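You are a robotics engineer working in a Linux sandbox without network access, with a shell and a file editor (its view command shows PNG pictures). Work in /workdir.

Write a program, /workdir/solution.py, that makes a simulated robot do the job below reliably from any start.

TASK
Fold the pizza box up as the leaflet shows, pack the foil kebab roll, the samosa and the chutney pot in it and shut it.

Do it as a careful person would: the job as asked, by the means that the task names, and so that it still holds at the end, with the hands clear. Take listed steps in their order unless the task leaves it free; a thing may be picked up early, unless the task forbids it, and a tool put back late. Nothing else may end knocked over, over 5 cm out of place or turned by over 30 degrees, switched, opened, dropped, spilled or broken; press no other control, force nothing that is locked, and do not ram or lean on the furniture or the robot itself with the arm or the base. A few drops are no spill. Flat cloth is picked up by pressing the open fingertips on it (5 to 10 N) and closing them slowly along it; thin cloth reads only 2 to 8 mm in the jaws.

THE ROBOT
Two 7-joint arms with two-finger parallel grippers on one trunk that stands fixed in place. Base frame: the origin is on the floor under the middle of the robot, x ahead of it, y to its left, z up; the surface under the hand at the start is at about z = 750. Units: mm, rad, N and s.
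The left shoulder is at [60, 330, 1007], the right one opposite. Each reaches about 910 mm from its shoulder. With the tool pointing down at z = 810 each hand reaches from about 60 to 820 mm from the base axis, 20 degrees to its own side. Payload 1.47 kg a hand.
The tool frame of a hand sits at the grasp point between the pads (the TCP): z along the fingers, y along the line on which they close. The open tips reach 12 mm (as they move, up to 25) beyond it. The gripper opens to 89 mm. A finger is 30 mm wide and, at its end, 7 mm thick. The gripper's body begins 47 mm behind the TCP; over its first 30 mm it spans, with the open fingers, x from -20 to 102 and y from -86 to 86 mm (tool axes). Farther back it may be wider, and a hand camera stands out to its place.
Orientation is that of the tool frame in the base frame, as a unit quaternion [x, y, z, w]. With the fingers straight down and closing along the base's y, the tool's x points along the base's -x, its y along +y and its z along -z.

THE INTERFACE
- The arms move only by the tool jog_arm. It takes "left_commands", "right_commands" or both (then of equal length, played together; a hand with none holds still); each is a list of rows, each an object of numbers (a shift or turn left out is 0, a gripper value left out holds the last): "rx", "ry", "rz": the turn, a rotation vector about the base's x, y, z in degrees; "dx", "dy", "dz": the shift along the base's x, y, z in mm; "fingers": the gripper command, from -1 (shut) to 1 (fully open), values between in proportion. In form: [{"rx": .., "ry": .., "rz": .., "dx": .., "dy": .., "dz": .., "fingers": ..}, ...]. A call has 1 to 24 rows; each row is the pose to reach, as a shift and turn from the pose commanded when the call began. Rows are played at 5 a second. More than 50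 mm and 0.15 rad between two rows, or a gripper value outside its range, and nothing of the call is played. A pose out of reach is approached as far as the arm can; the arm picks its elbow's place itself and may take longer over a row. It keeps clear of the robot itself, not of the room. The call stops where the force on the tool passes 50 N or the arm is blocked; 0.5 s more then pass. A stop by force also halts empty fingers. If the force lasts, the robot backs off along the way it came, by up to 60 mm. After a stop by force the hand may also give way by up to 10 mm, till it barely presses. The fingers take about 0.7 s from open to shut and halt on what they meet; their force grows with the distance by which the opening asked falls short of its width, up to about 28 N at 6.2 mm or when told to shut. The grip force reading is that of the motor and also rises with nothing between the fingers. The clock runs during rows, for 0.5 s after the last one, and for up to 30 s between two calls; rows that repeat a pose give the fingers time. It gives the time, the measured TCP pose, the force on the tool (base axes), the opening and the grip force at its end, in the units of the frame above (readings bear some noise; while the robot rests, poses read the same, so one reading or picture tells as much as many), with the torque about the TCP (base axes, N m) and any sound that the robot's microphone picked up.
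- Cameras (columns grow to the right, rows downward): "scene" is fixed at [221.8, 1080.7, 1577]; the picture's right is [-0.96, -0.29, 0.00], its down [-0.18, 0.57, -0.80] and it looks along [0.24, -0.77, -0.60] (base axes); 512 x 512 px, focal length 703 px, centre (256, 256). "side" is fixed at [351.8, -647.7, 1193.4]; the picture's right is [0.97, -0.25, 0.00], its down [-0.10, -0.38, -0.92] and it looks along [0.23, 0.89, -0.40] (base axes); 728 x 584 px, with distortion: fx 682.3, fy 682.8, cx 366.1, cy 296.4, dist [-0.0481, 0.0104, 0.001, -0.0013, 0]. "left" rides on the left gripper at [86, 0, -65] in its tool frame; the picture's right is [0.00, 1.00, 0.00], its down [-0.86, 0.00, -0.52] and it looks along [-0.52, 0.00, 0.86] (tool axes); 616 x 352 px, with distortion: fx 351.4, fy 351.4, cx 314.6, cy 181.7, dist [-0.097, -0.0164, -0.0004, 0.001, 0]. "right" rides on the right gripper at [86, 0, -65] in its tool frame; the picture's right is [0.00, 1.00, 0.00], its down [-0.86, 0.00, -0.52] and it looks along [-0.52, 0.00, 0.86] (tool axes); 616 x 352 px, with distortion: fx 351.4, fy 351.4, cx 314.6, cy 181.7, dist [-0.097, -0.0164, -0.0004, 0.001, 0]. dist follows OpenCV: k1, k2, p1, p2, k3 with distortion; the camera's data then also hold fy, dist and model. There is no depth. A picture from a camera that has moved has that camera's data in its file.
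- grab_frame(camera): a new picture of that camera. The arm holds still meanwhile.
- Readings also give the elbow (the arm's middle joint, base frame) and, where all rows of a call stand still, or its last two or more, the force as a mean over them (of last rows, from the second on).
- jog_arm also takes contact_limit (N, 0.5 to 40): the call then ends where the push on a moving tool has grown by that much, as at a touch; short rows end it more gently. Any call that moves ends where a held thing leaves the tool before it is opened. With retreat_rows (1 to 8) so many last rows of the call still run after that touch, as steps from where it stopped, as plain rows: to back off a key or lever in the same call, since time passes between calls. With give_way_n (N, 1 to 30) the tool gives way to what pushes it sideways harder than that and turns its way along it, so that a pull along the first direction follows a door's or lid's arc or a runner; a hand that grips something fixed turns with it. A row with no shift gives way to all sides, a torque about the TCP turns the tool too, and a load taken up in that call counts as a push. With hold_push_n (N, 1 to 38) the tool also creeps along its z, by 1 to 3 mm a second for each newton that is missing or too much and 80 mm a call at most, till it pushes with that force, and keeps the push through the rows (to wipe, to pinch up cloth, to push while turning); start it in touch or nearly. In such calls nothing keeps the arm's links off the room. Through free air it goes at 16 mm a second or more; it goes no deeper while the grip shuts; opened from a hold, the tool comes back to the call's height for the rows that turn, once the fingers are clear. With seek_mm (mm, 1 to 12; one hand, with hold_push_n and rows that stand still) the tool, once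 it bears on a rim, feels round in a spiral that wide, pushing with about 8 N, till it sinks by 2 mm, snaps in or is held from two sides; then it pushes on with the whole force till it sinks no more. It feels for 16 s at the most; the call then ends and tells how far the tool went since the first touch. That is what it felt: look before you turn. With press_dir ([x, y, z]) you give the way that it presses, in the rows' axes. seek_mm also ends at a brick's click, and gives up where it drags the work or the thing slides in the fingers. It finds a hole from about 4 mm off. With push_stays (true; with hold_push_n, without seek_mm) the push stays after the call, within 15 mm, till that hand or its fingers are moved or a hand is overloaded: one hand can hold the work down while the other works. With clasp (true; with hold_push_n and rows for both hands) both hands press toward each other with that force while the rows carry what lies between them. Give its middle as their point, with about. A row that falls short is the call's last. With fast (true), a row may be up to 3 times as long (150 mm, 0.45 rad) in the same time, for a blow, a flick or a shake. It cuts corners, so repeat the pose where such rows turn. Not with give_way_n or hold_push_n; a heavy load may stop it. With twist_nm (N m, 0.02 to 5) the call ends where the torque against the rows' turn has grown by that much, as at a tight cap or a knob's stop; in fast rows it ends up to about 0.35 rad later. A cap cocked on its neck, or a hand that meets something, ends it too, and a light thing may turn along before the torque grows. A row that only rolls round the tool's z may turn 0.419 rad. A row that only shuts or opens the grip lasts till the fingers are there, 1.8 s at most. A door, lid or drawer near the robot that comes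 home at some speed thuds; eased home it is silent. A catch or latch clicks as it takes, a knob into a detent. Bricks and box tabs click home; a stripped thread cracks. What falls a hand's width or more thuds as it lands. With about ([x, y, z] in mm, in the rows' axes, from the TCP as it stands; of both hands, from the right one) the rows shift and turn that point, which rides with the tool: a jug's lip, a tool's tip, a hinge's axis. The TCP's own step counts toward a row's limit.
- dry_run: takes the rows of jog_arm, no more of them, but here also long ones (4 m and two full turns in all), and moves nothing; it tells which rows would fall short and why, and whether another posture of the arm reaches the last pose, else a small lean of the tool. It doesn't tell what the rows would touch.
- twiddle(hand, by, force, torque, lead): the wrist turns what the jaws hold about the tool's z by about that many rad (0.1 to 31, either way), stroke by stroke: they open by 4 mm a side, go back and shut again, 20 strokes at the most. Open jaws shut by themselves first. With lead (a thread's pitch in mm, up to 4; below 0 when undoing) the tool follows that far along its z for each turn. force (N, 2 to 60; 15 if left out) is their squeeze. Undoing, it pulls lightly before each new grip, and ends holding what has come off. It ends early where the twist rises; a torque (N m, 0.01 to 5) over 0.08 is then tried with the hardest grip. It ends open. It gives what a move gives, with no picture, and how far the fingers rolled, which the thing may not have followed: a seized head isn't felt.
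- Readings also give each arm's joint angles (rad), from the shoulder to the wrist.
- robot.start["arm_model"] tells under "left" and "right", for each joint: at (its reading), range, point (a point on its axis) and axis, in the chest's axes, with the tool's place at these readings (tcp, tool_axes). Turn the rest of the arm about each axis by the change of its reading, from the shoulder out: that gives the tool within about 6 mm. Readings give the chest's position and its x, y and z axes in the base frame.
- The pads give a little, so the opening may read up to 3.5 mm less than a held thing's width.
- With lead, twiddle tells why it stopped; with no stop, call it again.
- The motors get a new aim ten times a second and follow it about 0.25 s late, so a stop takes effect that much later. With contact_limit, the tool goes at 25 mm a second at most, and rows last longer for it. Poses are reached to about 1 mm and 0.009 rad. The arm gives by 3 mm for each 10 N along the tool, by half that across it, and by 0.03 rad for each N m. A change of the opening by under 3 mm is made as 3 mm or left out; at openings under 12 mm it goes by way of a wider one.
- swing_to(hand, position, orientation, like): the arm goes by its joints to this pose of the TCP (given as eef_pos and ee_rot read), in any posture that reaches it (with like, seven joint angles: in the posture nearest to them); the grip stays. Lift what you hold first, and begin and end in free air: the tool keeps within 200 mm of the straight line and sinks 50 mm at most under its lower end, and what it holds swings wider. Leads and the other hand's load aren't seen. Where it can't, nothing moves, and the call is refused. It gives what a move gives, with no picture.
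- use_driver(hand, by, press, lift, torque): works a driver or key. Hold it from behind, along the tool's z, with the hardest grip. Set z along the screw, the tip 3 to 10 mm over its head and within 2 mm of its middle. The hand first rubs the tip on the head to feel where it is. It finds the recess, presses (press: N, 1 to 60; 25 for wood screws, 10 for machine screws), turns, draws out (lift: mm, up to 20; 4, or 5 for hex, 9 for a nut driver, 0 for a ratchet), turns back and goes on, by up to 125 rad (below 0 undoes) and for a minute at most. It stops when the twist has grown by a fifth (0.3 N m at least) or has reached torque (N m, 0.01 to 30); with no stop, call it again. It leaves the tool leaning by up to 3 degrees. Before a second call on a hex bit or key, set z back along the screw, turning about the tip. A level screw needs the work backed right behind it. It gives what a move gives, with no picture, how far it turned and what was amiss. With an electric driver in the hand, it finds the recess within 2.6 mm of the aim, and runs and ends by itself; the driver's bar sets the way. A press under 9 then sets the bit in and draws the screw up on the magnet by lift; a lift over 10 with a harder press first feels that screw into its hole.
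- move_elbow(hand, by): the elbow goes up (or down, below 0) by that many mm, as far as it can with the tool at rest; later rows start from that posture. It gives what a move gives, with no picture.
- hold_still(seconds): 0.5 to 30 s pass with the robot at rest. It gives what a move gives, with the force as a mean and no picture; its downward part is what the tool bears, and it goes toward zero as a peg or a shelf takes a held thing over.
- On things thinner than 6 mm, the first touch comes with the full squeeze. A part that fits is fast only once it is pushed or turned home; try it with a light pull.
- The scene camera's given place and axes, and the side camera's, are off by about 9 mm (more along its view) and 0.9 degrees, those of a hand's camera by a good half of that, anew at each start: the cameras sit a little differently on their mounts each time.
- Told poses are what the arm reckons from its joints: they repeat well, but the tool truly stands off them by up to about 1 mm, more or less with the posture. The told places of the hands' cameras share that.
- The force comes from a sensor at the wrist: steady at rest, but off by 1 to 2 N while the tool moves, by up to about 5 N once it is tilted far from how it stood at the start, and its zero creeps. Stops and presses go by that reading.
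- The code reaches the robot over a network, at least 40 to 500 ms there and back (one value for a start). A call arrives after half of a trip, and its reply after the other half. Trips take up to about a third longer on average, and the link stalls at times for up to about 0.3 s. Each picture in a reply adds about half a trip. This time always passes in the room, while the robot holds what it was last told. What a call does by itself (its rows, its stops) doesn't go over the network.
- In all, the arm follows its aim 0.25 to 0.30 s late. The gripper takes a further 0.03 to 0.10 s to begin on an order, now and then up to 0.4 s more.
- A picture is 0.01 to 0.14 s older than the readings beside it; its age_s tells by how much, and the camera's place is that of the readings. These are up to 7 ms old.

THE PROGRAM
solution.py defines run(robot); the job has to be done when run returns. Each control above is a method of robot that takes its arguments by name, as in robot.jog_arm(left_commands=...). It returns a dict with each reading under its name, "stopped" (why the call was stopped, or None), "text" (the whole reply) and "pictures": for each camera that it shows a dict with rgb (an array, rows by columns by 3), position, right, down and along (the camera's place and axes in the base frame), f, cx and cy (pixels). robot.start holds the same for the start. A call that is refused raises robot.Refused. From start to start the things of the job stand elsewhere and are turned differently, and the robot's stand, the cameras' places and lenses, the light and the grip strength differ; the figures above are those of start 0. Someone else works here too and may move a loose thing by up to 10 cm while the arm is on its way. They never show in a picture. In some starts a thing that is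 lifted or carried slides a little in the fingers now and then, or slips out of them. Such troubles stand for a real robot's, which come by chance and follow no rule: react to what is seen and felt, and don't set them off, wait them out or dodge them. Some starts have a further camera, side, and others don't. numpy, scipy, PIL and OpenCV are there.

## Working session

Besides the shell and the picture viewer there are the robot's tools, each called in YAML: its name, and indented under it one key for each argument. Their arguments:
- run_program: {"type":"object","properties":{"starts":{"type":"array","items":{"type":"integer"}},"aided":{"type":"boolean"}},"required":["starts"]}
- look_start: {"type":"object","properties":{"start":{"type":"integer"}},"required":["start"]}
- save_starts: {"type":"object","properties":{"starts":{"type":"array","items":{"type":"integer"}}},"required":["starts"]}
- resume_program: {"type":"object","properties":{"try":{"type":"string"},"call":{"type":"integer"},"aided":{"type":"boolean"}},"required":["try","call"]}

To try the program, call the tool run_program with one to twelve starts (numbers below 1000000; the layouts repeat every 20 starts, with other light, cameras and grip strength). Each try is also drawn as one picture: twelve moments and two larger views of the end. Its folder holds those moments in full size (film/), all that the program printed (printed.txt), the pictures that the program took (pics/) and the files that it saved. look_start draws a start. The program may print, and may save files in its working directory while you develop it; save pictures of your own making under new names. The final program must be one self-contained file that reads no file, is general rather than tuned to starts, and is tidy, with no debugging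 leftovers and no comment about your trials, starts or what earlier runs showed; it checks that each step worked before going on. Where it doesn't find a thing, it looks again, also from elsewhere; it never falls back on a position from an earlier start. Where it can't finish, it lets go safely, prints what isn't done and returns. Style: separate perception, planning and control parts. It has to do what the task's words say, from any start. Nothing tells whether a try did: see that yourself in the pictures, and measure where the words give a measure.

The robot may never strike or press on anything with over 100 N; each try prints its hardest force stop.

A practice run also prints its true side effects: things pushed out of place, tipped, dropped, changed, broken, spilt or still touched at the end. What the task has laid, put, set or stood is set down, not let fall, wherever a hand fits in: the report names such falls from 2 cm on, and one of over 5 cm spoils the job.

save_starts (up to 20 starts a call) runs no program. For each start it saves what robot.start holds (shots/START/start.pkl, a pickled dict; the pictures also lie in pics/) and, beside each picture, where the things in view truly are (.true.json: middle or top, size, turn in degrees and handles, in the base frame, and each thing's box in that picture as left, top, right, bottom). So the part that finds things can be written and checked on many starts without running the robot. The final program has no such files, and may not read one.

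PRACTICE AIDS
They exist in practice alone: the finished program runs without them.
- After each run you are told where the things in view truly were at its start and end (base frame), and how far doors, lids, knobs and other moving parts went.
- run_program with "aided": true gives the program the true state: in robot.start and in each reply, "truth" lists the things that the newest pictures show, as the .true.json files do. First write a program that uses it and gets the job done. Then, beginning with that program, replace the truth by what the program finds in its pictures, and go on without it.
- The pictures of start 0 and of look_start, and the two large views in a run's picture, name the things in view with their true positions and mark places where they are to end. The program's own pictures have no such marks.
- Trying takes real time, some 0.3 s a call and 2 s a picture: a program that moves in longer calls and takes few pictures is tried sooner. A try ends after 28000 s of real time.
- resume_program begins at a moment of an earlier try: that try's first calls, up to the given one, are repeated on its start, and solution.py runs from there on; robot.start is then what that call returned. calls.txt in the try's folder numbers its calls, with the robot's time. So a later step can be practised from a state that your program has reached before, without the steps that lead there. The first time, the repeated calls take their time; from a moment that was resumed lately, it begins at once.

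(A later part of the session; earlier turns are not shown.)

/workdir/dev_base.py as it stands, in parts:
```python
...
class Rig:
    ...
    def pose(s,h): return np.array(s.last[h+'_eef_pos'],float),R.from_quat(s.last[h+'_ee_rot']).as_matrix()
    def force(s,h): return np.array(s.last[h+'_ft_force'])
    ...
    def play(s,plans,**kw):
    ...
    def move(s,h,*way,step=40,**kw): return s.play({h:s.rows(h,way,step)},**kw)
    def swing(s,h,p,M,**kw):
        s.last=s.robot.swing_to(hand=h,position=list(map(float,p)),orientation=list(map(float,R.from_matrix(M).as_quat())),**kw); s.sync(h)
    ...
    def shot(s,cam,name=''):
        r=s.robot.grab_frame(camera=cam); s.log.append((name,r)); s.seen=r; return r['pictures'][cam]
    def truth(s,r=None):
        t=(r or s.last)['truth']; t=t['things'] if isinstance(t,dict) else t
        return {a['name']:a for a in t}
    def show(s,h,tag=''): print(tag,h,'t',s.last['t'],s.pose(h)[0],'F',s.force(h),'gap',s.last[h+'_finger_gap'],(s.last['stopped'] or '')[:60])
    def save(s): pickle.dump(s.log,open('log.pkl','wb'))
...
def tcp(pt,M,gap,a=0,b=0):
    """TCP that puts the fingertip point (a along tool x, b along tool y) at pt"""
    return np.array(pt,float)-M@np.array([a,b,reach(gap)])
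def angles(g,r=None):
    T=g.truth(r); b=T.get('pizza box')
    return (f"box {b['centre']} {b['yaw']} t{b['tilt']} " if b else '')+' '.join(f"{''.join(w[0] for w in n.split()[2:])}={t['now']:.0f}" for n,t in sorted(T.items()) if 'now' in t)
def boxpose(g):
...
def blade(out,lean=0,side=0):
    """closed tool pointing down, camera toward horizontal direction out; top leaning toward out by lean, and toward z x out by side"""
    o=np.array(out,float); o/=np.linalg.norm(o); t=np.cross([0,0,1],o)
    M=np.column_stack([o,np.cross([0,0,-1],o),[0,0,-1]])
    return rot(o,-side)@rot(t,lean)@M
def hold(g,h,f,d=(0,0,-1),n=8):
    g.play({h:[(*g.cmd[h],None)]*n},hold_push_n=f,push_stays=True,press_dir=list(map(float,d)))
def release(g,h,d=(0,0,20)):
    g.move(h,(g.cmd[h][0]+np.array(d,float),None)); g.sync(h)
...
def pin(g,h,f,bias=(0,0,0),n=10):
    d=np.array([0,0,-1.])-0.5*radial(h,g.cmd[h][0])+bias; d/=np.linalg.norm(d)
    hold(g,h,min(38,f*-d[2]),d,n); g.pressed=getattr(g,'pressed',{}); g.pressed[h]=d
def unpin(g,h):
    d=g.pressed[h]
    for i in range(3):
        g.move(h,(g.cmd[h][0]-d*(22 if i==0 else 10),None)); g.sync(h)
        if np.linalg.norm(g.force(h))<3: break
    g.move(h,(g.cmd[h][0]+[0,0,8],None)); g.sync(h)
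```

```bash
cd /workdir && cat dev_base.py && cat exp.py && ls runs
```

```text
import numpy as np, cv2, pickle, time
from scipy.spatial.transform import Rotation as R
np.set_printoptions(precision=1,suppress=True,linewidth=160)
def frame(z, y):
    z=np.array(z,float); z/=np.linalg.norm(z)
    y=np.array(y,float); y-=z*(y@z); y/=np.linalg.norm(y)
    return np.column_stack([np.cross(y,z),y,z])
def rot(axis,deg):
    a=np.array({'x':(1,0,0),'y':(0,1,0),'z':(0,0,1)}.get(axis,axis) if isinstance(axis,str) else axis,float)
    return R.from_rotvec(a/np.linalg.norm(a)*np.radians(deg)).as_matrix()
class Rig:
    def __init__(s,robot):
        s.robot=robot; s.last=robot.start; s.cmd={}; s.log=[]
        for h in ('left','right'): s.sync(h)
    def pose(s,h): return np.array(s.last[h+'_eef_pos'],float),R.from_quat(s.last[h+'_ee_rot']).as_matrix()
    def force(s,h): return np.array(s.last[h+'_ft_force'])
    def sync(s,h): s.cmd[h]=s.pose(h)
    def rows(s,h,way,step=40,astep=0.13):
        p0,M0=s.cmd[h]; p,M=p0,M0; out=[]
        for w in way:
            q=np.array(w[0],float); N=M if w[1] is None else w[1]; g=w[2] if len(w)>2 else None
            rv=R.from_matrix(N@M.T).as_rotvec()
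            n=max(1,int(np.ceil(max(np.linalg.norm(q-p)/step,np.linalg.norm(rv)/astep))))
            for i in range(1,n+1): out.append((p+(q-p)*i/n,R.from_rotvec(rv*i/n).as_matrix()@M,g))
            p,M=q,N
        return out
    def play(s,plans,**kw):
        n=max(len(v) for v in plans.values())
        plans={h:v+[v[-1]]*(n-len(v)) for h,v in plans.items()}
        for k in range(0,n,24):
            args={}
            for h,v in plans.items():
                p0,M0=s.cmd[h]; rows=[]
                for p,M,g in v[k:k+24]:
                    row=dict(zip(('dx','dy','dz','rx','ry','rz'),map(float,np.r_[p-p0,R.from_matrix(M@M0.T).as_rotvec(degrees=True)])))
                    if g is not None: row['fingers']=float(g)
                    rows.append(row)
                args[h+'_commands']=rows
            s.last=s.robot.jog_arm(**args,**kw)
            for h,v in plans.items():
                s.cmd[h]=v[k:k+24][-1][:2]
                if s.last['stopped'] or 'hold_push_n' in kw or np.linalg.norm(s.cmd[h][0]-s.pose(h)[0])>6:
                    if not s.last['stopped'] and 'hold_push_n' not in kw and np.linalg.norm(s.force(h))<4: print('SHORT',h,s.cmd[h][0],s.pose(h)[0],s.extra())
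                    s.sync(h)
            if s.last['stopped']:
                if 'contact_limit' not in kw: print('STOP',s.last['stopped'])
                break
        return s.last
    def extra(s): return [l for l in s.last['text'].split('\n') if not l.startswith(('left_','right_','chest','t:','left joints','right joints'))]
    def move(s,h,*way,step=40,**kw): return s.play({h:s.rows(h,way,step)},**kw)
    def swing(s,h,p,M,**kw):
        s.last=s.robot.swing_to(hand=h,position=list(map(float,p)),orientation=list(map(float,R.from_matrix(M).as_quat())),**kw); s.sync(h)
    def grip(s,h,g): return s.play({h:[(*s.cmd[h],g)]})
    def shot(s,cam,name=''):
        r=s.robot.grab_frame(camera=cam); s.log.append((name,r)); s.seen=r; return r['pictures'][cam]
    def truth(s,r=None):
        t=(r or s.last)['truth']; t=t['things'] if isinstance(t,dict) else t
        return {a['name']:a for a in t}
    def show(s,h,tag=''): print(tag,h,'t',s.last['t'],s.pose(h)[0],'F',s.force(h),'gap',s.last[h+'_finger_gap'],(s.last['stopped'] or '')[:60])
    def save(s): pickle.dump(s.log,open('log.pkl','wb'))
def reach(gap): return float(np.interp(gap,[0,21.9,44.7,66.9,88.8],[24.1,25.1,23.8,19.3,12.1]))
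def cmdf(gap): return gap/44.4-1
def tcp(pt,M,gap,a=0,b=0):
    """TCP that puts the fingertip point (a along tool x, b along tool y) at pt"""
    return np.array(pt,float)-M@np.array([a,b,reach(gap)])
def angles(g,r=None):
    T=g.truth(r); b=T.get('pizza box')
    return (f"box {b['centre']} {b['yaw']} t{b['tilt']} " if b else '')+' '.join(f"{''.join(w[0] for w in n.split()[2:])}={t['now']:.0f}" for n,t in sorted(T.items()) if 'now' in t)
def boxpose(g):
    T=g.truth(); b=T['pizza box']; c=np.array(b['centre'],float); ys=[]
    for n,t in T.items():
        if 'axis' in t and n.split()[-1] not in('ear',) : pass
    yaw=b['yaw']
    for n,d in (('pizza box lid flap',0),('pizza box lid',0)):
        if n in T and abs(T[n]['pivot'][2]-751)<2:
            v=np.array(T[n]['pivot'])-c; yaw=np.degrees(np.arctan2(-v[0],v[1])); break
    c[2]=750
    return c,rot('z',yaw)
def blade(out,lean=0,side=0):
    """closed tool pointing down, camera toward horizontal direction out; top leaning toward out by lean, and toward z x out by side"""
    o=np.array(out,float); o/=np.linalg.norm(o); t=np.cross([0,0,1],o)
    M=np.column_stack([o,np.cross([0,0,-1],o),[0,0,-1]])
    return rot(o,-side)@rot(t,lean)@M
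def hold(g,h,f,d=(0,0,-1),n=8):
    g.play({h:[(*g.cmd[h],None)]*n},hold_push_n=f,push_stays=True,press_dir=list(map(float,d)))
def release(g,h,d=(0,0,20)):
    g.move(h,(g.cmd[h][0]+np.array(d,float),None)); g.sync(h)
def goto(g,h,p,M,like=None):
    kw={} if like is None else {'like':like}
    g.swing(h,p,M,**kw)
def radial(h,p):
    u=np.r_[np.array(p[:2])-[60,330 if h=='left' else -330],0]; return u/np.linalg.norm(u)
def pin(g,h,f,bias=(0,0,0),n=10):
    d=np.array([0,0,-1.])-0.5*radial(h,g.cmd[h][0])+bias; d/=np.linalg.norm(d)
    hold(g,h,min(38,f*-d[2]),d,n); g.pressed=getattr(g,'pressed',{}); g.pressed[h]=d
def unpin(g,h):
    d=g.pressed[h]
    for i in range(3):
        g.move(h,(g.cmd[h][0]-d*(22 if i==0 else 10),None)); g.sync(h)
        if np.linalg.norm(g.force(h))<3: break
    g.move(h,(g.cmd[h][0]+[0,0,8],None)); g.sync(h)
def run(robot):
    g=Rig(robot)
    c2=np.array([503,51,750.]); B=rot('z',15)
    g.play({'left':[(*g.cmd['left'],-1)],'right':[(*g.cmd['right'],-1)]})
    ML=B@blade((0,1,0),25)
    g.shot('scene')
    g.move('right',((437,-250,950),None))
    g.swing('left',(480,150,900),ML,like=[0.8,0,-0.3,2.1,0.5,0.8,1.6])
    for sg,name in ((-1,'left'),(1,'right')):
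        MR=B@blade((sg,0,0))
        def at(x,z): return tcp(c2+B@(sg*x,-25,z),MR,0,a=-15)
        g.move('right',((420,-200,900),B@blade((-1,0,0) if sg<0 else (0,1,0))),((450,-200,900),MR))
        p=tcp(c2+B@[-15*sg,5,3],ML,0,a=15)
        g.move('left',(p+[0,0,10],ML),(p+[0,0,2],ML)); pin(g,'left',32); g.show('left')
        c2,B2=boxpose(g)
        g.move('right',(at(150,110),MR)); print(g.last['right_joint angles'])
        g.move('right',(at(150,10),MR)); g.move('right',(at(150,-4),MR),contact_limit=2); print('z err',g.pose('right')[0]-at(150,0),g.force('left'))
        g.shot('right')
        rs=lambda: g.truth().get(f'pizza box {name} side',{}).get('now')
        def rep(tag):
            f=B.T@g.force('right')*[sg,1,1]; q=B.T@(g.pose('right')[0]-at(0,0))*[sg,1,1]; t=np.radians(rs())
            print(tag,'ang',rs(),'tip',q,'F',f,'M %.3f'%(.053*(f[0]*np.sin(t)-f[2]*np.cos(t))),angles(g)[4:30],g.last['t'])
        ex=B[:,0]*sg
        hold(g,'right',13,-ex,8); rep('push')
        p0=g.cmd['right'][0]
        rows=[(p0-ex*53*(1-np.cos(t))+[0,0,53*np.sin(t)],MR,None) for t in np.radians([5,10,16,22,28,34,34])]
        g.play({'right':rows},hold_push_n=13,press_dir=list(-ex)); rep('prise')
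        release(g,'right',ex*22); rep('rel')
        g.move('right',(at(152,20),MR),(at(152,4),MR),(at(142,4),MR)); rep('seat')
        for a in (45,60,75,90):
            t=np.radians(a); r=53-3*max(0,(60-a)/30)
            g.move('right',(at(91.5+r*np.cos(t)+1.5*np.sin(t),min(r*np.sin(t)-14,40)),MR),step=4); rep(a)
        g.move('right',(at(130,40),MR),step=15); print('  back',rs())
        for x in (85,78,72):
            g.move('right',(at(x,40),MR),step=5); rep(x)
            g.move('right',(at(120,40),MR),step=15); print('  back',rs())
        g.last=robot.hold_still(seconds=10); print(angles(g))
        g.move('right',(at(120,120),MR))
        unpin(g,'left'); g.show('left')
    g.save()
002_start0
003_start0
004_start0
005_start0
006_start0
007_start0
008_start0
009_start0
010_start0
011_start0
012_start0
013_start0
014_start0
```

```bash
cd /workdir && cat util.py kin.py mont.py && ls start0/pics shots/0 shots/0/pics && cat runs/014_start0/printed.txt | head -100
```

```text
import numpy as np, cv2, pickle, json, glob
def project(cam,P):
    d=np.asarray(P,float)-np.asarray(cam['position'])
    z=d@np.asarray(cam['along']); z=np.where(z>1,z,np.nan)
    x=d@np.asarray(cam['right'])/z; y=d@np.asarray(cam['down'])/z
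    k=cam.get('dist')
    if k is not None:
        r2=x*x+y*y; g=1+k[0]*r2+k[1]*r2**2+k[4]*r2**3
        g=np.where(r2<1.6,g,np.nan)
        x,y=x*g+2*k[2]*x*y+k[3]*(r2+2*x*x), y*g+k[2]*(r2+2*y*y)+2*k[3]*x*y
    return np.stack([cam['cx']+cam['f']*x,cam['cy']+cam.get('fy',cam['f'])*y],-1)
def rect(cam,c,yaw,xr,yr,s,z=753):
    xs=np.arange(xr[0],xr[1],1/s); ys=np.arange(yr[0],yr[1],1/s)
    Y,X=np.meshgrid(ys,xs)
    ca,sa=np.cos(yaw),np.sin(yaw)
    P=np.stack([c[0]+ca*X-sa*Y,c[1]+sa*X+ca*Y,0*X+z],-1)
    uv=np.nan_to_num(project(cam,P),nan=-10).astype(np.float32)
    return cv2.remap(cam['rgb'],uv[...,0],uv[...,1],cv2.INTER_CUBIC)
def loadpic(path):
    c=json.load(open(path.replace('.png','.json'))); c['rgb']=cv2.imread(path)[...,::-1].copy(); return c
import numpy as np
from scipy.spatial.transform import Rotation as R
class Chain:
    def __init__(s,model,chest=(0,0,1007)):
        s.at=np.array(model['at']); s.lim=np.array(model['range']); s.pt=np.array(model['point'])+chest
        s.ax=np.array(model['axis']); s.ax/=np.linalg.norm(s.ax,axis=1)[:,None]
        s.tcp=np.array(model['tcp'])+chest; s.M=R.from_matrix(np.array(model['tool_axes']).T).as_matrix()
    def fk(s,q):
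        Rs=R.from_rotvec(s.ax*(np.asarray(q)-s.at)[:,None]).as_matrix()
        A=np.eye(3); t=np.zeros(3); pts=[]; axs=[]
        for Ri,p,a in zip(Rs,s.pt,s.ax):
            pts.append(A@p+t); axs.append(A@a)
            t=t+A@(p-Ri@p); A=A@Ri
        p=A@s.tcp+t; pts=np.array(pts); axs=np.array(axs)
        J=np.vstack([np.cross(axs,p-pts).T,axs.T])
        return p,A@s.M,J,pts
    def ik(s,p,M,q0,pull=0.0):
        q=np.array(q0,float); W=np.diag([1,1,1,200,200,200.])
        for i in range(80):
            a,A,J,_=s.fk(q); e=W@np.r_[p-a,R.from_matrix(M@A.T).as_rotvec()]; J=W@J
            if np.linalg.norm(e)<.05: break
            d=J.T@np.linalg.solve(J@J.T+100*np.eye(6),e); d*=min(1,.3/abs(d).max())
            q=q+d; q[:6]=np.clip(q[:6],*s.lim[:6].T)
        return q,np.linalg.norm(e)
import sys,cv2,glob,numpy as np
# mont.py out cols scale files...
out,cols,sc=sys.argv[1],int(sys.argv[2]),float(sys.argv[3])
ims=[]
for f in sys.argv[4:]:
    im=cv2.imread(f); im=(255*(im/255.)**0.8).astype(np.uint8)
    k=sc*616/im.shape[1] if im.shape[0]==352 else sc*352/im.shape[0]*1.0
    im=cv2.resize(im,None,fx=k,fy=k,interpolation=cv2.INTER_AREA if k<1 else cv2.INTER_CUBIC)
    cv2.putText(im,f.split('/')[-1][:-4],(3,14),0,.45,(0,255,255)); ims.append(im)
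H=max(i.shape[0] for i in ims); W=max(i.shape[1] for i in ims)
ims=[np.pad(i,((0,H-i.shape[0]),(0,W-i.shape[1]),(0,0))) for i in ims]
ims+=[np.zeros_like(ims[0])]*(-len(ims)%cols)
cv2.imwrite(out,np.vstack([np.hstack(ims[i:i+cols]) for i in range(0,len(ims),cols)]))
shots/0:
pics
start.pkl

shots/0/pics:
000_left.json
000_left.png
000_left.true.json
000_right.json
000_right.png
000_right.true.json
000_scene.json
000_scene.png
000_scene.true.json
000_side.json
000_side.png
000_side.true.json

start0/pics:
000_left.json
000_left.png
000_right.json
000_right.png
000_scene.json
000_scene.png
000_side.json
000_side.png
 left t 16.1 [515.1  57.2 781.2] F [ 0.4 -2.4 31.7] gap 0.0 
[1.782, -0.047, -0.953, 2.328, -0.056, 0.84, -2.539]
z err [ 1.  -0.1  0.6] [-0.5  0.3  2. ]
push ang -0.0 tip [123.7   0.1   0.8] F [ 2.8 -0.6  1.1] M -0.058 [521.0, 59.0, 751.0] 17.0  25.7
prise ang 1.2 tip [81.  -0.2 30.3] F [-0.2  0.  -0.1] M 0.005 [528.0, 62.0, 751.0] 18.0  27.9
rel ang 1.2 tip [103.1  -0.8  29.7] F [-0.   0.  -0.2] M 0.011 [528.0, 62.0, 751.0] 18.0  29.0
seat ang 1.2 tip [142.6   0.4   3.7] F [-0.1 -0.   0.2] M -0.011 [528.0, 62.0, 751.0] 18.0  30.7
45 ang 1.2 tip [129.1   0.7  22.6] F [ 0.1  0.  -0.4] M 0.021 [528.0, 62.0, 751.0] 18.0  32.7
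60 ang 1.2 tip [119.5   0.6  32.5] F [-0.1 -0.1  0.3] M -0.016 [528.0, 62.0, 751.0] 18.0  34.4
75 ang 1.2 tip [107.2   1.   37.1] F [-0.1  0.2  0.2] M -0.011 [528.0, 62.0, 751.0] 18.0  36.1
90 ang 1.2 tip [92.8  0.4 39.2] F [-0.1  0.2  0. ] M -0.000 [528.0, 62.0, 751.0] 18.0  37.8
  back 1.2
85 ang 1.2 tip [84.8  0.8 40.4] F [-0.1  0.1  0.1] M -0.005 [528.0, 62.0, 751.0] 18.0  41.9
  back 1.2
78 ang 1.2 tip [77.9  0.7 40.1] F [-0.   0.1  0.2] M -0.011 [528.0, 62.0, 751.0] 18.0  46.0
  back 1.2
72 ang 1.2 tip [72.1  0.6 40. ] F [-0.   0.   0.3] M -0.016 [528.0, 62.0, 751.0] 18.0  50.5
  back 1.2
box [528.0, 62.0, 751.0] 18.0 t0 bw=0 fw=-0 iw=-0 lbe=0 lfe=0 ls=1 rbe=0 rfe=-0 rs=0 wt=-0
 left t 66.5 [523.4  52.4 808. ] F [-0.1  0.1  0. ] gap 0.0 
 left t 77.6 [487.   49.6 780.8] F [ 1.  -2.7 31.4] gap 0.0 
SHORT right [693.8  80.6 884.1] [664.2  46.8 887.3] ['right hand out of reach, approached as far as the arm can: row 9 (row 9: the arm is stretched; short by 8.0 mm and 0.0 rad)', 'stops so far: 1, the hardest at 50 N']
[0.654, 1.204, -0.463, 0.422, 0.426, 1.553, 0.206]
SHORT right [693.8  80.6 784.1] [664.5  48.5 878. ] ['right hand out of reach, approached as far as the arm can: row 1 (row 1: the arm is stretched; short by 29.0 mm and 0.0 rad)', 'stops so far: 1, the hardest at 50 N']
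SHORT right [693.8  80.6 770.1] [666.5  51.3 867.1] ['right hand out of reach, approached as far as the arm can: row 1 (row 1: the arm is stretched; short by 28.0 mm and 0.0 rad)', 'stops so far: 1, the hardest at 50 N']
z err [-27.3 -29.3  93. ] [ 0.8 -1.6 30.3]
push ang 0.0 tip [ 83.3 -21.6  92.8] F [-0.2  0.3  0.3] M -0.016 [528.0, 62.0, 751.0] 18.0  87.6
prise ang 0.0 tip [ 36.2 -20.8 123.2] F [ 0.2  0.3 -0.3] M 0.016 [528.0, 62.0, 751.0] 18.0  89.8
rel ang 0.0 tip [ 57.9 -21.2 122.4] F [0.1 0.2 0.2] M -0.011 [528.0, 62.0, 751.0] 18.0  91.1
SHORT right [686.1  78.5 778.1] [662.6  64.3 832.8] ['right hand out of reach, approached as far as the arm can: row 3 (row 3: the arm is stretched; short by 18.0 mm and 0.0 rad)', 'stops so far: 1, the hardest at 50 N']
seat ang 0.0 tip [115.6  -7.6  58.7] F [-0.6  0.7 -0.1] M 0.005 [528.0, 62.0, 751.0] 18.0  92.6
SHORT right [673.5  75.1 796.5] [664.4  65.2 821.8] ['right hand out of reach, approached as far as the arm can: row 4 (row 4: the arm is stretched; short by 5.0 mm and 0.0 rad)', 'stops so far: 1, the hardest at 50 N']
45 ang 0.0 tip [117.6  -7.2  47.7] F [-0.  -0.1  0. ] M -0.000 [528.0, 62.0, 751.0] 18.0  94.3
60 ang 0.0 tip [117.9  -0.8  32. ] F [-0.1 -0.1  0.1] M -0.005 [528.0, 62.0, 751.0] 18.0  97.7
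75 ang 0.0 tip [106.7   0.2  36.4] F [0.  0.  0.2] M -0.011 [528.0, 62.0, 751.0] 18.0  99.4
90 ang 0.0 tip [93.4  0.1 39.2] F [-0.1  0.1  0.1] M -0.005 [528.0, 62.0, 751.0] 18.0  101.1
SHORT right [674.5  75.4 814.1] [660.9  71.1 813.7] ['right hand out of reach, approached as far as the arm can: row 3 (row 3: the arm is stretched; short by 15.0 mm and 0.0 rad)', 'stops so far: 1, the hardest at 50 N']
  back 0.0
85 ang 0.0 tip [85.  -0.1 40.3] F [ 0.1  0.2 -0.2] M 0.011 [528.0, 62.0, 751.0] 18.0  105.1
  back 0.0
78 ang 0.0 tip [72.6 -0.8 39.5] F [-0.1  0.2  0.3] M -0.016 [528.0, 62.0, 751.0] 18.0  109.3
  back 0.0
72 ang 0.0 tip [66.8 -0.8 39.5] F [0.1 0.2 0. ] M 0.000 [528.0, 62.0, 751.0] 18.0  113.8
  back 0.0
box [528.0, 62.0, 751.0] 18.0 t0 bw=0 fw=0 iw=-0 lbe=0 lfe=0 ls=1 rbe=0 rfe=-0 rs=0 wt=-0
SHORT right [664.9  72.8 894.1] [657.9  70.2 840.7] ['right hand out of reach, approached as far as the arm can: row 1 (row 1: the arm is stretched; short by 10.0 mm and 0.0 rad)', 'stops so far: 1, the hardest at 50 N']
SHORT left [495.2  44.2 800.5] [487.5  49.4 781.3] ['stops so far: 1, the hardest at 50 N']
 left t 129.4 [486.4  49.9 787.3] F [-0.2  0.1 -0.3] gap 0.0 
```

View /workdir/start0/pics/000_scene.png

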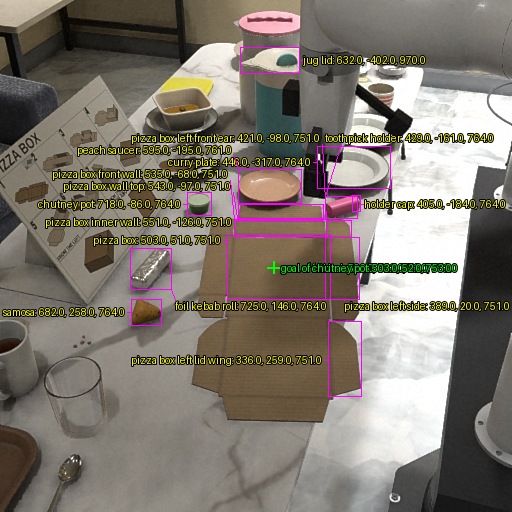

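View /workdir/start0/pics/000_side.png

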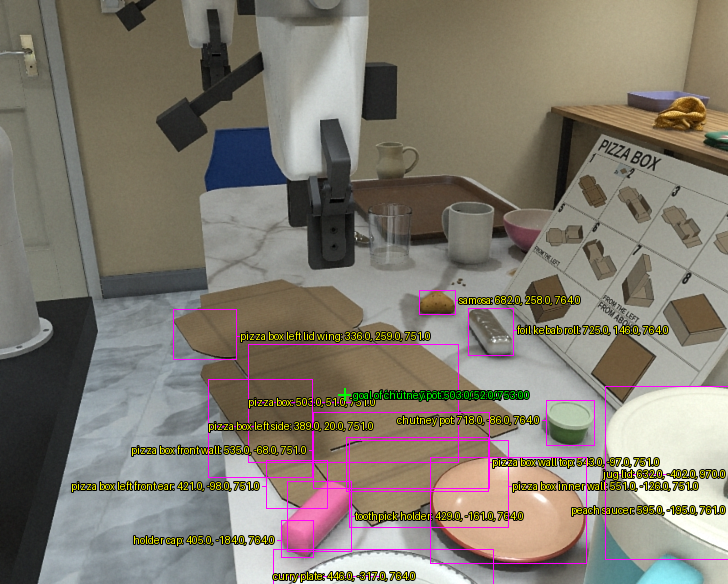

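```bash
cd /workdir && ls v runs/014_start0 && cat runs/014_start0/calls.txt | head -40 && cat shots/0/pics/000_side.true.json | head -c 6000
```

```text
runs/014_start0:
calls.txt
film
film.png
log.pkl
pics
printed.txt
solution.py

v:
a.png
b.png
c.png
scenes0.png
scenes10.png
1 1.5 s jog_arm
2 2.0 s grab_frame
3 3.8 s jog_arm
4 9.6 s swing_to
5 11.3 s jog_arm
6 13.2 s jog_arm
7 16.1 s jog_arm
8 18.9 s jog_arm
9 21.1 s jog_arm
10 22.7 s jog_arm
11 23.1 s grab_frame
12 25.7 s jog_arm
13 27.9 s jog_arm
14 29.0 s jog_arm
15 30.7 s jog_arm
16 32.7 s jog_arm
17 34.4 s jog_arm
18 36.1 s jog_arm
19 37.8 s jog_arm
20 39.2 s jog_arm
21 41.9 s jog_arm
22 43.4 s jog_arm
23 46.0 s jog_arm
24 47.5 s jog_arm
25 50.5 s jog_arm
26 52.3 s jog_arm
27 63.2 s hold_still
28 64.4 s jog_arm
29 65.5 s jog_arm
30 66.5 s jog_arm
31 72.2 s jog_arm
32 73.5 s jog_arm
33 74.7 s jog_arm
34 77.6 s jog_arm
35 81.1 s jog_arm
36 83.1 s jog_arm
37 84.7 s jog_arm
38 85.0 s grab_frame
39 87.6 s jog_arm
40 89.8 s jog_arm
{"time_s": 0.0, "things": [{"name": "pizza box", "centre": [503.0, 51.0, 751.0], "size": [183.0, 193.0, 3.0], "yaw": 15.0, "tilt": 0, "foot_top_z": [750.0, 753.0], "box": [248, 344, 458, 462]}, {"name": "foil kebab roll", "centre": [725.0, 146.0, 764.0], "size": [105.0, 36.0, 28.0], "yaw": -95.0, "tilt": 0, "foot_top_z": [750.0, 778.0], "box": [468, 308, 513, 355]}, {"name": "pizza box inside", "top": [503.0, 52.0, 753.0], "size": [156.0, 156.0], "yaw": 15.0}, {"name": "samosa", "centre": [682.0, 258.0, 764.0], "size": [55.0, 49.0, 29.0], "yaw": 103.0, "tilt": 0, "foot_top_z": [750.0, 779.0], "box": [419, 290, 455, 314]}, {"name": "chutney pot", "centre": [718.0, -86.0, 764.0], "size": [51.0, 51.0, 29.0], "yaw": -30.0, "tilt": 0, "foot_top_z": [750.0, 779.0], "box": [546, 400, 594, 445]}, {"name":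 "toothpick holder", "centre": [429.0, -161.0, 764.0], "size": [29.0, 29.0, 62.0], "yaw": -46.0, "tilt": 90, "foot_top_z": [750.0, 779.0], "box": [287, 481, 351, 551]}, {"name": "holder cap", "centre": [405.0, -184.0, 764.0], "size": [29.0, 29.0, 11.0], "yaw": -49.0, "tilt": 90, "foot_top_z": [750.0, 779.0], "box": [281, 520, 313, 557]}, {"name": "pizza box left front ear", "centre": [421.0, -98.0, 751.0], "handles": [[437.0, -117.0, 751.0]], "moves": "turns", "axis": [-0.97, -0.26, 0.0], "pivot": [413.0, -70.0, 751.0], "now": -0.0, "shut_open": [90.0, 0.0], "box": [266, 460, 327, 508]}, {"name": "pizza box inner wall", "centre": [551.0, -126.0, 751.0], "handles": [[555.0, -143.0, 751.0]], "moves": "turns", "axis": [-0.97, -0.26, 0.0], "pivot": [544.0, -100.0, 751.0], "now": -0.0, "shut_open": [90.0, 0.0], "box": [349, 440, 508, 527]}, {"name": "pizza box wall top", "centre": [543.0, -97.0, 751.0], "moves": "turns", "axis": [-0.97, -0.26, 0.0], "pivot": [542.0, -94.0, 751.0], "now": -0.0, "shut_open": [90.0, 0.0], "box": [346, 437, 488, 491]}, {"name": "pizza box front wall", "centre": [535.0, -68.0, 751.0], "moves": "turns", "axis": [-0.97, -0.26, 0.0], "pivot": [528.0, -43.0, 751.0], "now": -0.0, "shut_open": [90.0, 0.0], "box": [313, 412, 489, 488]}, {"name": "curry plate", "centre": [446.0, -317.0, 764.0], "size": [185.0, 185.0, 28.0], "yaw": -50.0, "tilt": 0, "foot_top_z": [750.0, 778.0], "box": [273, 549, 493, 600]}, {"name": "peach saucer", "centre": [595.0, -195.0, 761.0], "size": [138.0, 138.0, 22.0], "yaw": -90.0, "tilt": 0, "foot_top_z": [750.0, 772.0], "box": [430, 457, 586, 563]}, {"name": "jug lid", "centre": [632.0, -402.0, 970.0], "size": [182.0, 149.0, 29.0], "yaw": 28.0, "tilt": 0, "foot_top_z": [955.0, 984.0], "box": [605, 386, 743, 559]}, {"name": "pizza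 box left side", "centre": [389.0, 20.0, 751.0], "moves": "turns", "axis": [-0.26, 0.97, 0.0], "pivot": [415.0, 27.0, 751.0], "now": 0.0, "shut_open": [90.0, 0.0], "box": [208, 379, 312, 477]}, {"name": "pizza box left lid wing", "centre": [336.0, 259.0, 751.0], "handles": [[317.0, 267.0, 751.0]], "moves": "turns", "axis": [-0.26, 0.97, 0.0], "pivot": [357.0, 261.0, 751.0], "now": 0.0, "shut_open": [90.0, 0.0], "box": [173, 309, 236, 359]}]}
```

```bash
cd /workdir && python3 -c "
import pickle,numpy as np
s=pickle.load(open('shots/0/start.pkl','rb'))
print(s.keys())
for h in ('left','right'): print(h,s['arm_model'][h]['range'])
print(s['text'][:3000])
"
cat > exp.py <<'EOF'
def run(robot):
    g=Rig(robot)
    g.play({'left':[(*g.cmd['left'],-1)],'right':[(*g.cmd['right'],-1)]})
    g.move('right',((400,-250,950),None))
    g.shot('scene'); g.last=robot.hold_still(seconds=.5)
    c2,B=boxpose(g); print(angles(g))
    ML=B@blade((0,1,0),25)
    g.swing('left',(480,150,900),ML,like=[0.8,0,-0.3,2.1,0.5,0.8,1.6])
    sg,name=-1,'left'
    MR=B@blade((sg,0,0))
    def at(x,z): return tcp(c2+B@(sg*x,-15,z),MR,0,a=-15)
    g.move('right',(at(150,110),MR)); print(g.last['right_joint angles'])
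    g.move('right',(at(150,8),MR)); g.move('right',(at(150,-4),MR),contact_limit=2); print('z err',g.pose('right')[0]-at(150,0),g.force('right'))
    g.move('right',(g.pose('right')[0]+[0,0,0.6],MR)); g.show('right')
    p=tcp(c2+B@[-10*sg,5,3],ML,0,a=15)
    g.move('left',(p+[0,0,30],ML),(p+[0,0,2],ML)); pin(g,'left',32); g.show('left')
    c2,B2=boxpose(g)
    rs=lambda: g.truth().get(f'pizza box {name} side',{}).get('now')
    def rep(tag):
        f=B.T@g.force('right')*[sg,1,1]; q=B.T@(g.pose('right')[0]-at(0,0))*[sg,1,1]; t=np.radians(rs())
        print(tag,'ang',rs(),'tip',q,'F',f,'M %.3f'%(.053*(f[0]*np.sin(t)-f[2]*np.cos(t))),angles(g)[4:30],'H',g.force('left'),g.last['t'])
    ex=B[:,0]*sg
    hold(g,'right',13,-ex,8); rep('push')
    p0=g.cmd['right'][0]
    rows=[(p0-ex*53*(1-np.cos(t))+[0,0,53*np.sin(t)],MR,None) for t in np.radians([5,10,16,22,28,34,34])]
    g.play({'right':rows},hold_push_n=13,press_dir=list(-ex)); rep('prise')
    release(g,'right',ex*22); rep('rel')
    g.move('right',(at(152,20),MR),(at(152,4),MR),(at(142,4),MR)); rep('seat')
    for a in (45,60,75,90):
        t=np.radians(a); r=53-3*max(0,(60-a)/30)
        g.move('right',(at(91.5+r*np.cos(t)+1.5*np.sin(t),min(r*np.sin(t)-14,40)),MR),step=4); rep(a)
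    g.move('right',(at(130,40),MR),step=15); print('  back',rs())
    for x in (85,78,72,66):
        g.move('right',(at(x,40),MR),step=5); rep(x)
        g.move('right',(at(120,40),MR),step=15); print('  back',rs())
    g.last=robot.hold_still(seconds=20); print(angles(g))
    g.move('right',(at(120,120),MR))
    unpin(g,'left'); g.show('left')
    g.save()
EOF
cat dev_base.py exp.py > solution.py
```

```text
dict_keys(['stopped', 'text', 't', 'left_eef_pos', 'left_ee_rot', 'left_ft_force', 'left_moment', 'left_finger_gap', 'left_gripper_force', 'left_joint angles', 'left_elbow', 'right_eef_pos', 'right_ee_rot', 'right_ft_force', 'right_moment', 'right_finger_gap', 'right_gripper_force', 'right_joint angles', 'right_elbow', 'chest position', 'chest axes', 'pictures', 'arm_model'])
left [[-3.05433, 3.05433], [-2.02458, 2.05949], [-3.05433, 3.05433], [-0.05236, 3.15905], [-3.05433, 3.05433], [-1.65806, 3.10669], [-3.05433, 3.05433]]
right [[-3.05433, 3.05433], [-2.02458, 2.05949], [-3.05433, 3.05433], [-0.05236, 3.15905], [-3.05433, 3.05433], [-1.65806, 3.10669], [-3.05433, 3.05433]]
t: 0.0
left_eef_pos: [384.9, 256.8, 1091.2]
left_ee_rot: [0.0, 1.0, 0.0, 0.0]
left_ft_force: [0.0, 0.0, 0.0]
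left_moment: [0.0, 0.0, 0.0]
left_finger_gap: 88.8
left_gripper_force: 0.1
left_joint angles: [1.023, -0.613, -0.562, 2.131, -0.311, 1.548, -2.588]
left_elbow: [15.0, 456.9, 1272.1]
right_eef_pos: [437.2, -153.2, 1030.1]
right_ee_rot: [0.001, 1.0, 0.0, 0.0]
right_ft_force: [0.0, 0.0, 0.0]
right_moment: [0.0, 0.0, 0.0]
right_finger_gap: 88.8
right_gripper_force: 0.1
right_joint angles: [1.452, -0.353, -0.88, 2.073, -0.278, 1.309, -2.463]
right_elbow: [91.9, -404.1, 1293.9]
chest position: [-0.0, 0.1, 1007.0]
chest axes: [[1.0, -0.0002, 0.0], [0.0002, 1.0, 0.0], [0.0, 0.0, 1.0]]
```

run_program:
  starts: [0]
  aided: true

```text
start 0: the program ran to its end; ended at 84 s after 32 calls; force stops 1, the hardest at 50 N; side effects: none; picture: runs/015_start0/film.png
truly, at the start (base frame, mm): pizza box middle [503.0, 51.0, 751.0], turned 15.0 degrees; foil kebab roll middle [725.0, 146.0, 764.0], turned -95.0 degrees; pizza box inside top [503.0, 52.0, 753.0], turned 15.0 degrees; samosa middle [682.0, 258.0, 764.0], turned 103.0 degrees; chutney pot middle [718.0, -86.0, 764.0], turned -30.0 degrees; toothpick holder middle [429.0, -161.0, 764.0], turned -46.0 degrees; holder cap middle [405.0, -184.0, 764.0], turned -49.0 degrees; pizza box left front ear middle [421.0, -98.0, 751.0], turned to -0.0 degrees (shut 90.0, open 0.0); pizza box inner wall middle [551.0, -126.0, 751.0], turned to -0.0 degrees (shut 90.0, open 0.0); pizza box wall top middle [543.0, -97.0, 751.0], turned to -0.0 degrees (shut 90.0, open 0.0); pizza box front wall middle [535.0, -68.0, 751.0], turned to -0.0 degrees (shut 90.0, open 0.0); curry plate middle [446.0, -317.0, 764.0], turned -50.0 degrees; peach saucer middle [595.0, -195.0, 761.0], turned -90.0 degrees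; jug lid middle [632.0, -402.0, 970.0], turned 28.0 degrees; pizza box left side middle [389.0, 20.0, 751.0], turned to 0.0 degrees (shut 90.0, open 0.0); pizza box left lid wing middle [336.0, 259.0, 751.0], turned to 0.0 degrees (shut 90.0, open 0.0)
truly, at the end (base frame, mm): pizza box middle [506.0, 52.0, 751.0], turned 15.0 degrees; foil kebab roll middle [725.0, 146.0, 764.0], turned -95.0 degrees; pizza box inside top [506.0, 54.0, 753.0], turned 15.0 degrees; samosa middle [682.0, 258.0, 764.0], turned 103.0 degrees; chutney pot middle [718.0, -86.0, 764.0], turned -30.0 degrees; pizza box right side middle [620.0, 83.0, 752.0], turned to 0.1 degrees (shut 90.0, open 0.0); pizza box front wall middle [539.0, -67.0, 752.0], turned to 0.0 degrees (shut 90.0, open 0.0); pizza box back wall middle [473.0, 171.0, 752.0], turned to 0.0 degrees (shut 90.0, open 0.0); pizza box left side middle [392.0, 21.0, 755.0], turned to 6.8 degrees (shut 90.0, open 0.0); pizza box wall top middle [547.0, -96.0, 752.0], turned to -0.0 degrees (shut 90.0, open 0.0); pizza box right front ear middle [652.0, -35.0, 752.0], turned to 0.0 degrees (shut 90.0, open 0.0); pizza box right back ear middle [587.0, 201.0, 752.0], turned to 0.1 degrees (shut 90.0, open 0.0); pizza box left front ear middle [425.0, -97.0, 755.0], turned to 0.0 degrees (shut 90.0, open 0.0); pizza box inner wall middle [554.0, -124.0, 752.0], turned to -0.0 degrees (shut 90.0, open 0.0); pizza box left back ear middle [360.0, 139.0, 755.0], turned to 0.0 degrees (shut 90.0, open 0.0); toothpick holder middle [429.0, -161.0, 764.0], turned -46.0 degrees
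truly, parts that move: pizza box left front ear turns from 90 (shut) to 0 (open) degrees: -0 at the start, -0 to -0 on the way, 0 at the end; pizza box inner wall turns from 90 (shut) to 0 (open) degrees: -0 at the start, -0 to -0 on the way, -0 at the end; pizza box wall top turns from 90 (shut) to 0 (open) degrees: -0 at the start, -0 to -0 on the way, -0 at the end; pizza box front wall turns from 90 (shut) to 0 (open) degrees: -0 at the start, -0 to -0 on the way, 0 at the end; pizza box left side turns from 90 (shut) to 0 (open) degrees: 0 at the start, 0 to 6.8 on the way, 6.8 at the end; pizza box left lid wing turns from 90 (shut) to 0 (open) degrees: 0 at the start, 0 to 0 on the way, 0 at the end; pizza box back wall turns from 90 (shut) to 0 (open) degrees: -0 at the start, -0 to 0.1 on the way, 0 at the end; pizza box right back ear turns from 90 (shut) to 0 (open) degrees: 0 at the start, 0 to 0.1 on the way, 0.1 at the end
box [503.0, 51.0, 751.0] 15.0 t0 fw=-0 iw=-0 lfe=-0 wt=-0
[1.689, -0.021, -0.843, 2.313, -0.021, 0.838, -2.539]
z err [ 0.8 -0.9  0.6] [ 0.  -0.1  0.5]
 right t 18.4 [348.3  -7.1 774.7] F [ 0.3 -0.2  0.2] gap 0.0 
 left t 23.4 [510.8  56.1 780.8] F [ 0.3 -1.4 30.7] gap 0.0 
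push ang 0.0 tip [143.2  -0.6   0.7] F [13.6 -2.7  7.4] M -0.392 [503.0, 51.0, 751.0] 15.0  H [ 0.9 -1.5 30.1] 25.9
prise ang 5.6 tip [129.9  -0.4  30.5] F [ 0.2 -0.3  0.1] M -0.004 [503.0, 51.0, 751.0] 15.0  H [ 0.3 -1.1 30.9] 28.2
rel ang 5.6 tip [151.8   0.3  30.7] F [-0.   0.   0.3] M -0.016 [503.0, 51.0, 751.0] 15.0  H [ 0.5 -1.4 30.6] 30.0
seat ang 5.3 tip [143.2  -0.6   3. ] F [ 3.  -0.9  1. ] M -0.038 [503.0, 51.0, 751.0] 15.0  H [ 0.5 -1.3 30.7] 31.5
STOP stopped in row 6 (left hand): the force on the tool passed its limit at 50 N (the readings are from after the stop); the commanded pose is now the measured one
45 ang 6.8 tip [138.7  -0.4  16.2] F [-0.1 -0.1  0.3] M -0.016 [506.0, 52.0, 751.0] 15.0  H [0.2 1.7 3.1] 33.7
60 ang 6.8 tip [120.5   0.6  32.2] F [-0.2  0.1  0.1] M -0.007 [506.0, 52.0, 751.0] 15.0  H [0.2 1.4 3.1] 36.7
75 ang 6.8 tip [107.5   0.4  36.9] F [-0.2  0.1  0.1] M -0.007 [506.0, 52.0, 751.0] 15.0  H [0.1 1.4 3.6] 38.3
90 ang 6.8 tip [94.3  0.3 39.2] F [ 0.1 -0.2  0.3] M -0.015 [506.0, 52.0, 751.0] 15.0  H [0.3 1.5 3.3] 40.0
  back 6.8
85 ang 6.8 tip [86.5  0.6 39.9] F [ 0.1 -0.2  0.1] M -0.004 [506.0, 52.0, 751.0] 15.0  H [0.5 1.  3.3] 44.5
  back 6.8
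78 ang 6.8 tip [79.   0.6 39.6] F [-0.1  0.4  0. ] M -0.001 [506.0, 52.0, 751.0] 15.0  H [0.4 1.  3.6] 48.8
  back 6.8
72 ang 6.8 tip [72.8 -0.2 40.1] F [-0.1 -0.   0. ] M -0.001 [506.0, 52.0, 751.0] 15.0  H [0.4 1.  3.4] 53.1
  back 6.8
66 ang 6.8 tip [67.2  0.2 40.3] F [0.2 0.1 0.2] M -0.009 [506.0, 52.0, 751.0] 15.0  H [0.4 1.1 3.8] 58.0
  back 6.8
box [506.0, 52.0, 751.0] 15.0 t0 bw=0 fw=0 iw=-0 lbe=0 lfe=0 ls=7 rbe=0 rfe=0 rs=0 wt=-0
 left t 84.2 [519.4  51.8 807.8] F [-0.4  0.2 -0.2] gap 0.0
```

```bash
cd /workdir && cat runs/015_start0/calls.txt | head -20; cat > exp.py <<'EOF'
def run(robot):
    g=Rig(robot)
    print(g.last['text'])
    g.move('right',(g.cmd['right'][0]+[0,0,-14],None),contact_limit=2); print(g.last['text'])
EOF
cat dev_base.py exp.py > solution.py
```

```text
1 1.7 s jog_arm
2 3.4 s jog_arm
3 3.8 s grab_frame
4 5.3 s hold_still
5 11.1 s swing_to
6 14.2 s jog_arm
7 15.8 s jog_arm
8 17.4 s jog_arm
9 18.4 s jog_arm
10 20.5 s jog_arm
11 23.4 s jog_arm
12 25.9 s jog_arm
13 28.2 s jog_arm
14 30.0 s jog_arm
15 31.5 s jog_arm
16 33.7 s jog_arm
17 36.7 s jog_arm
18 38.3 s jog_arm
19 40.0 s jog_arm
20 41.6 s jog_arm
```

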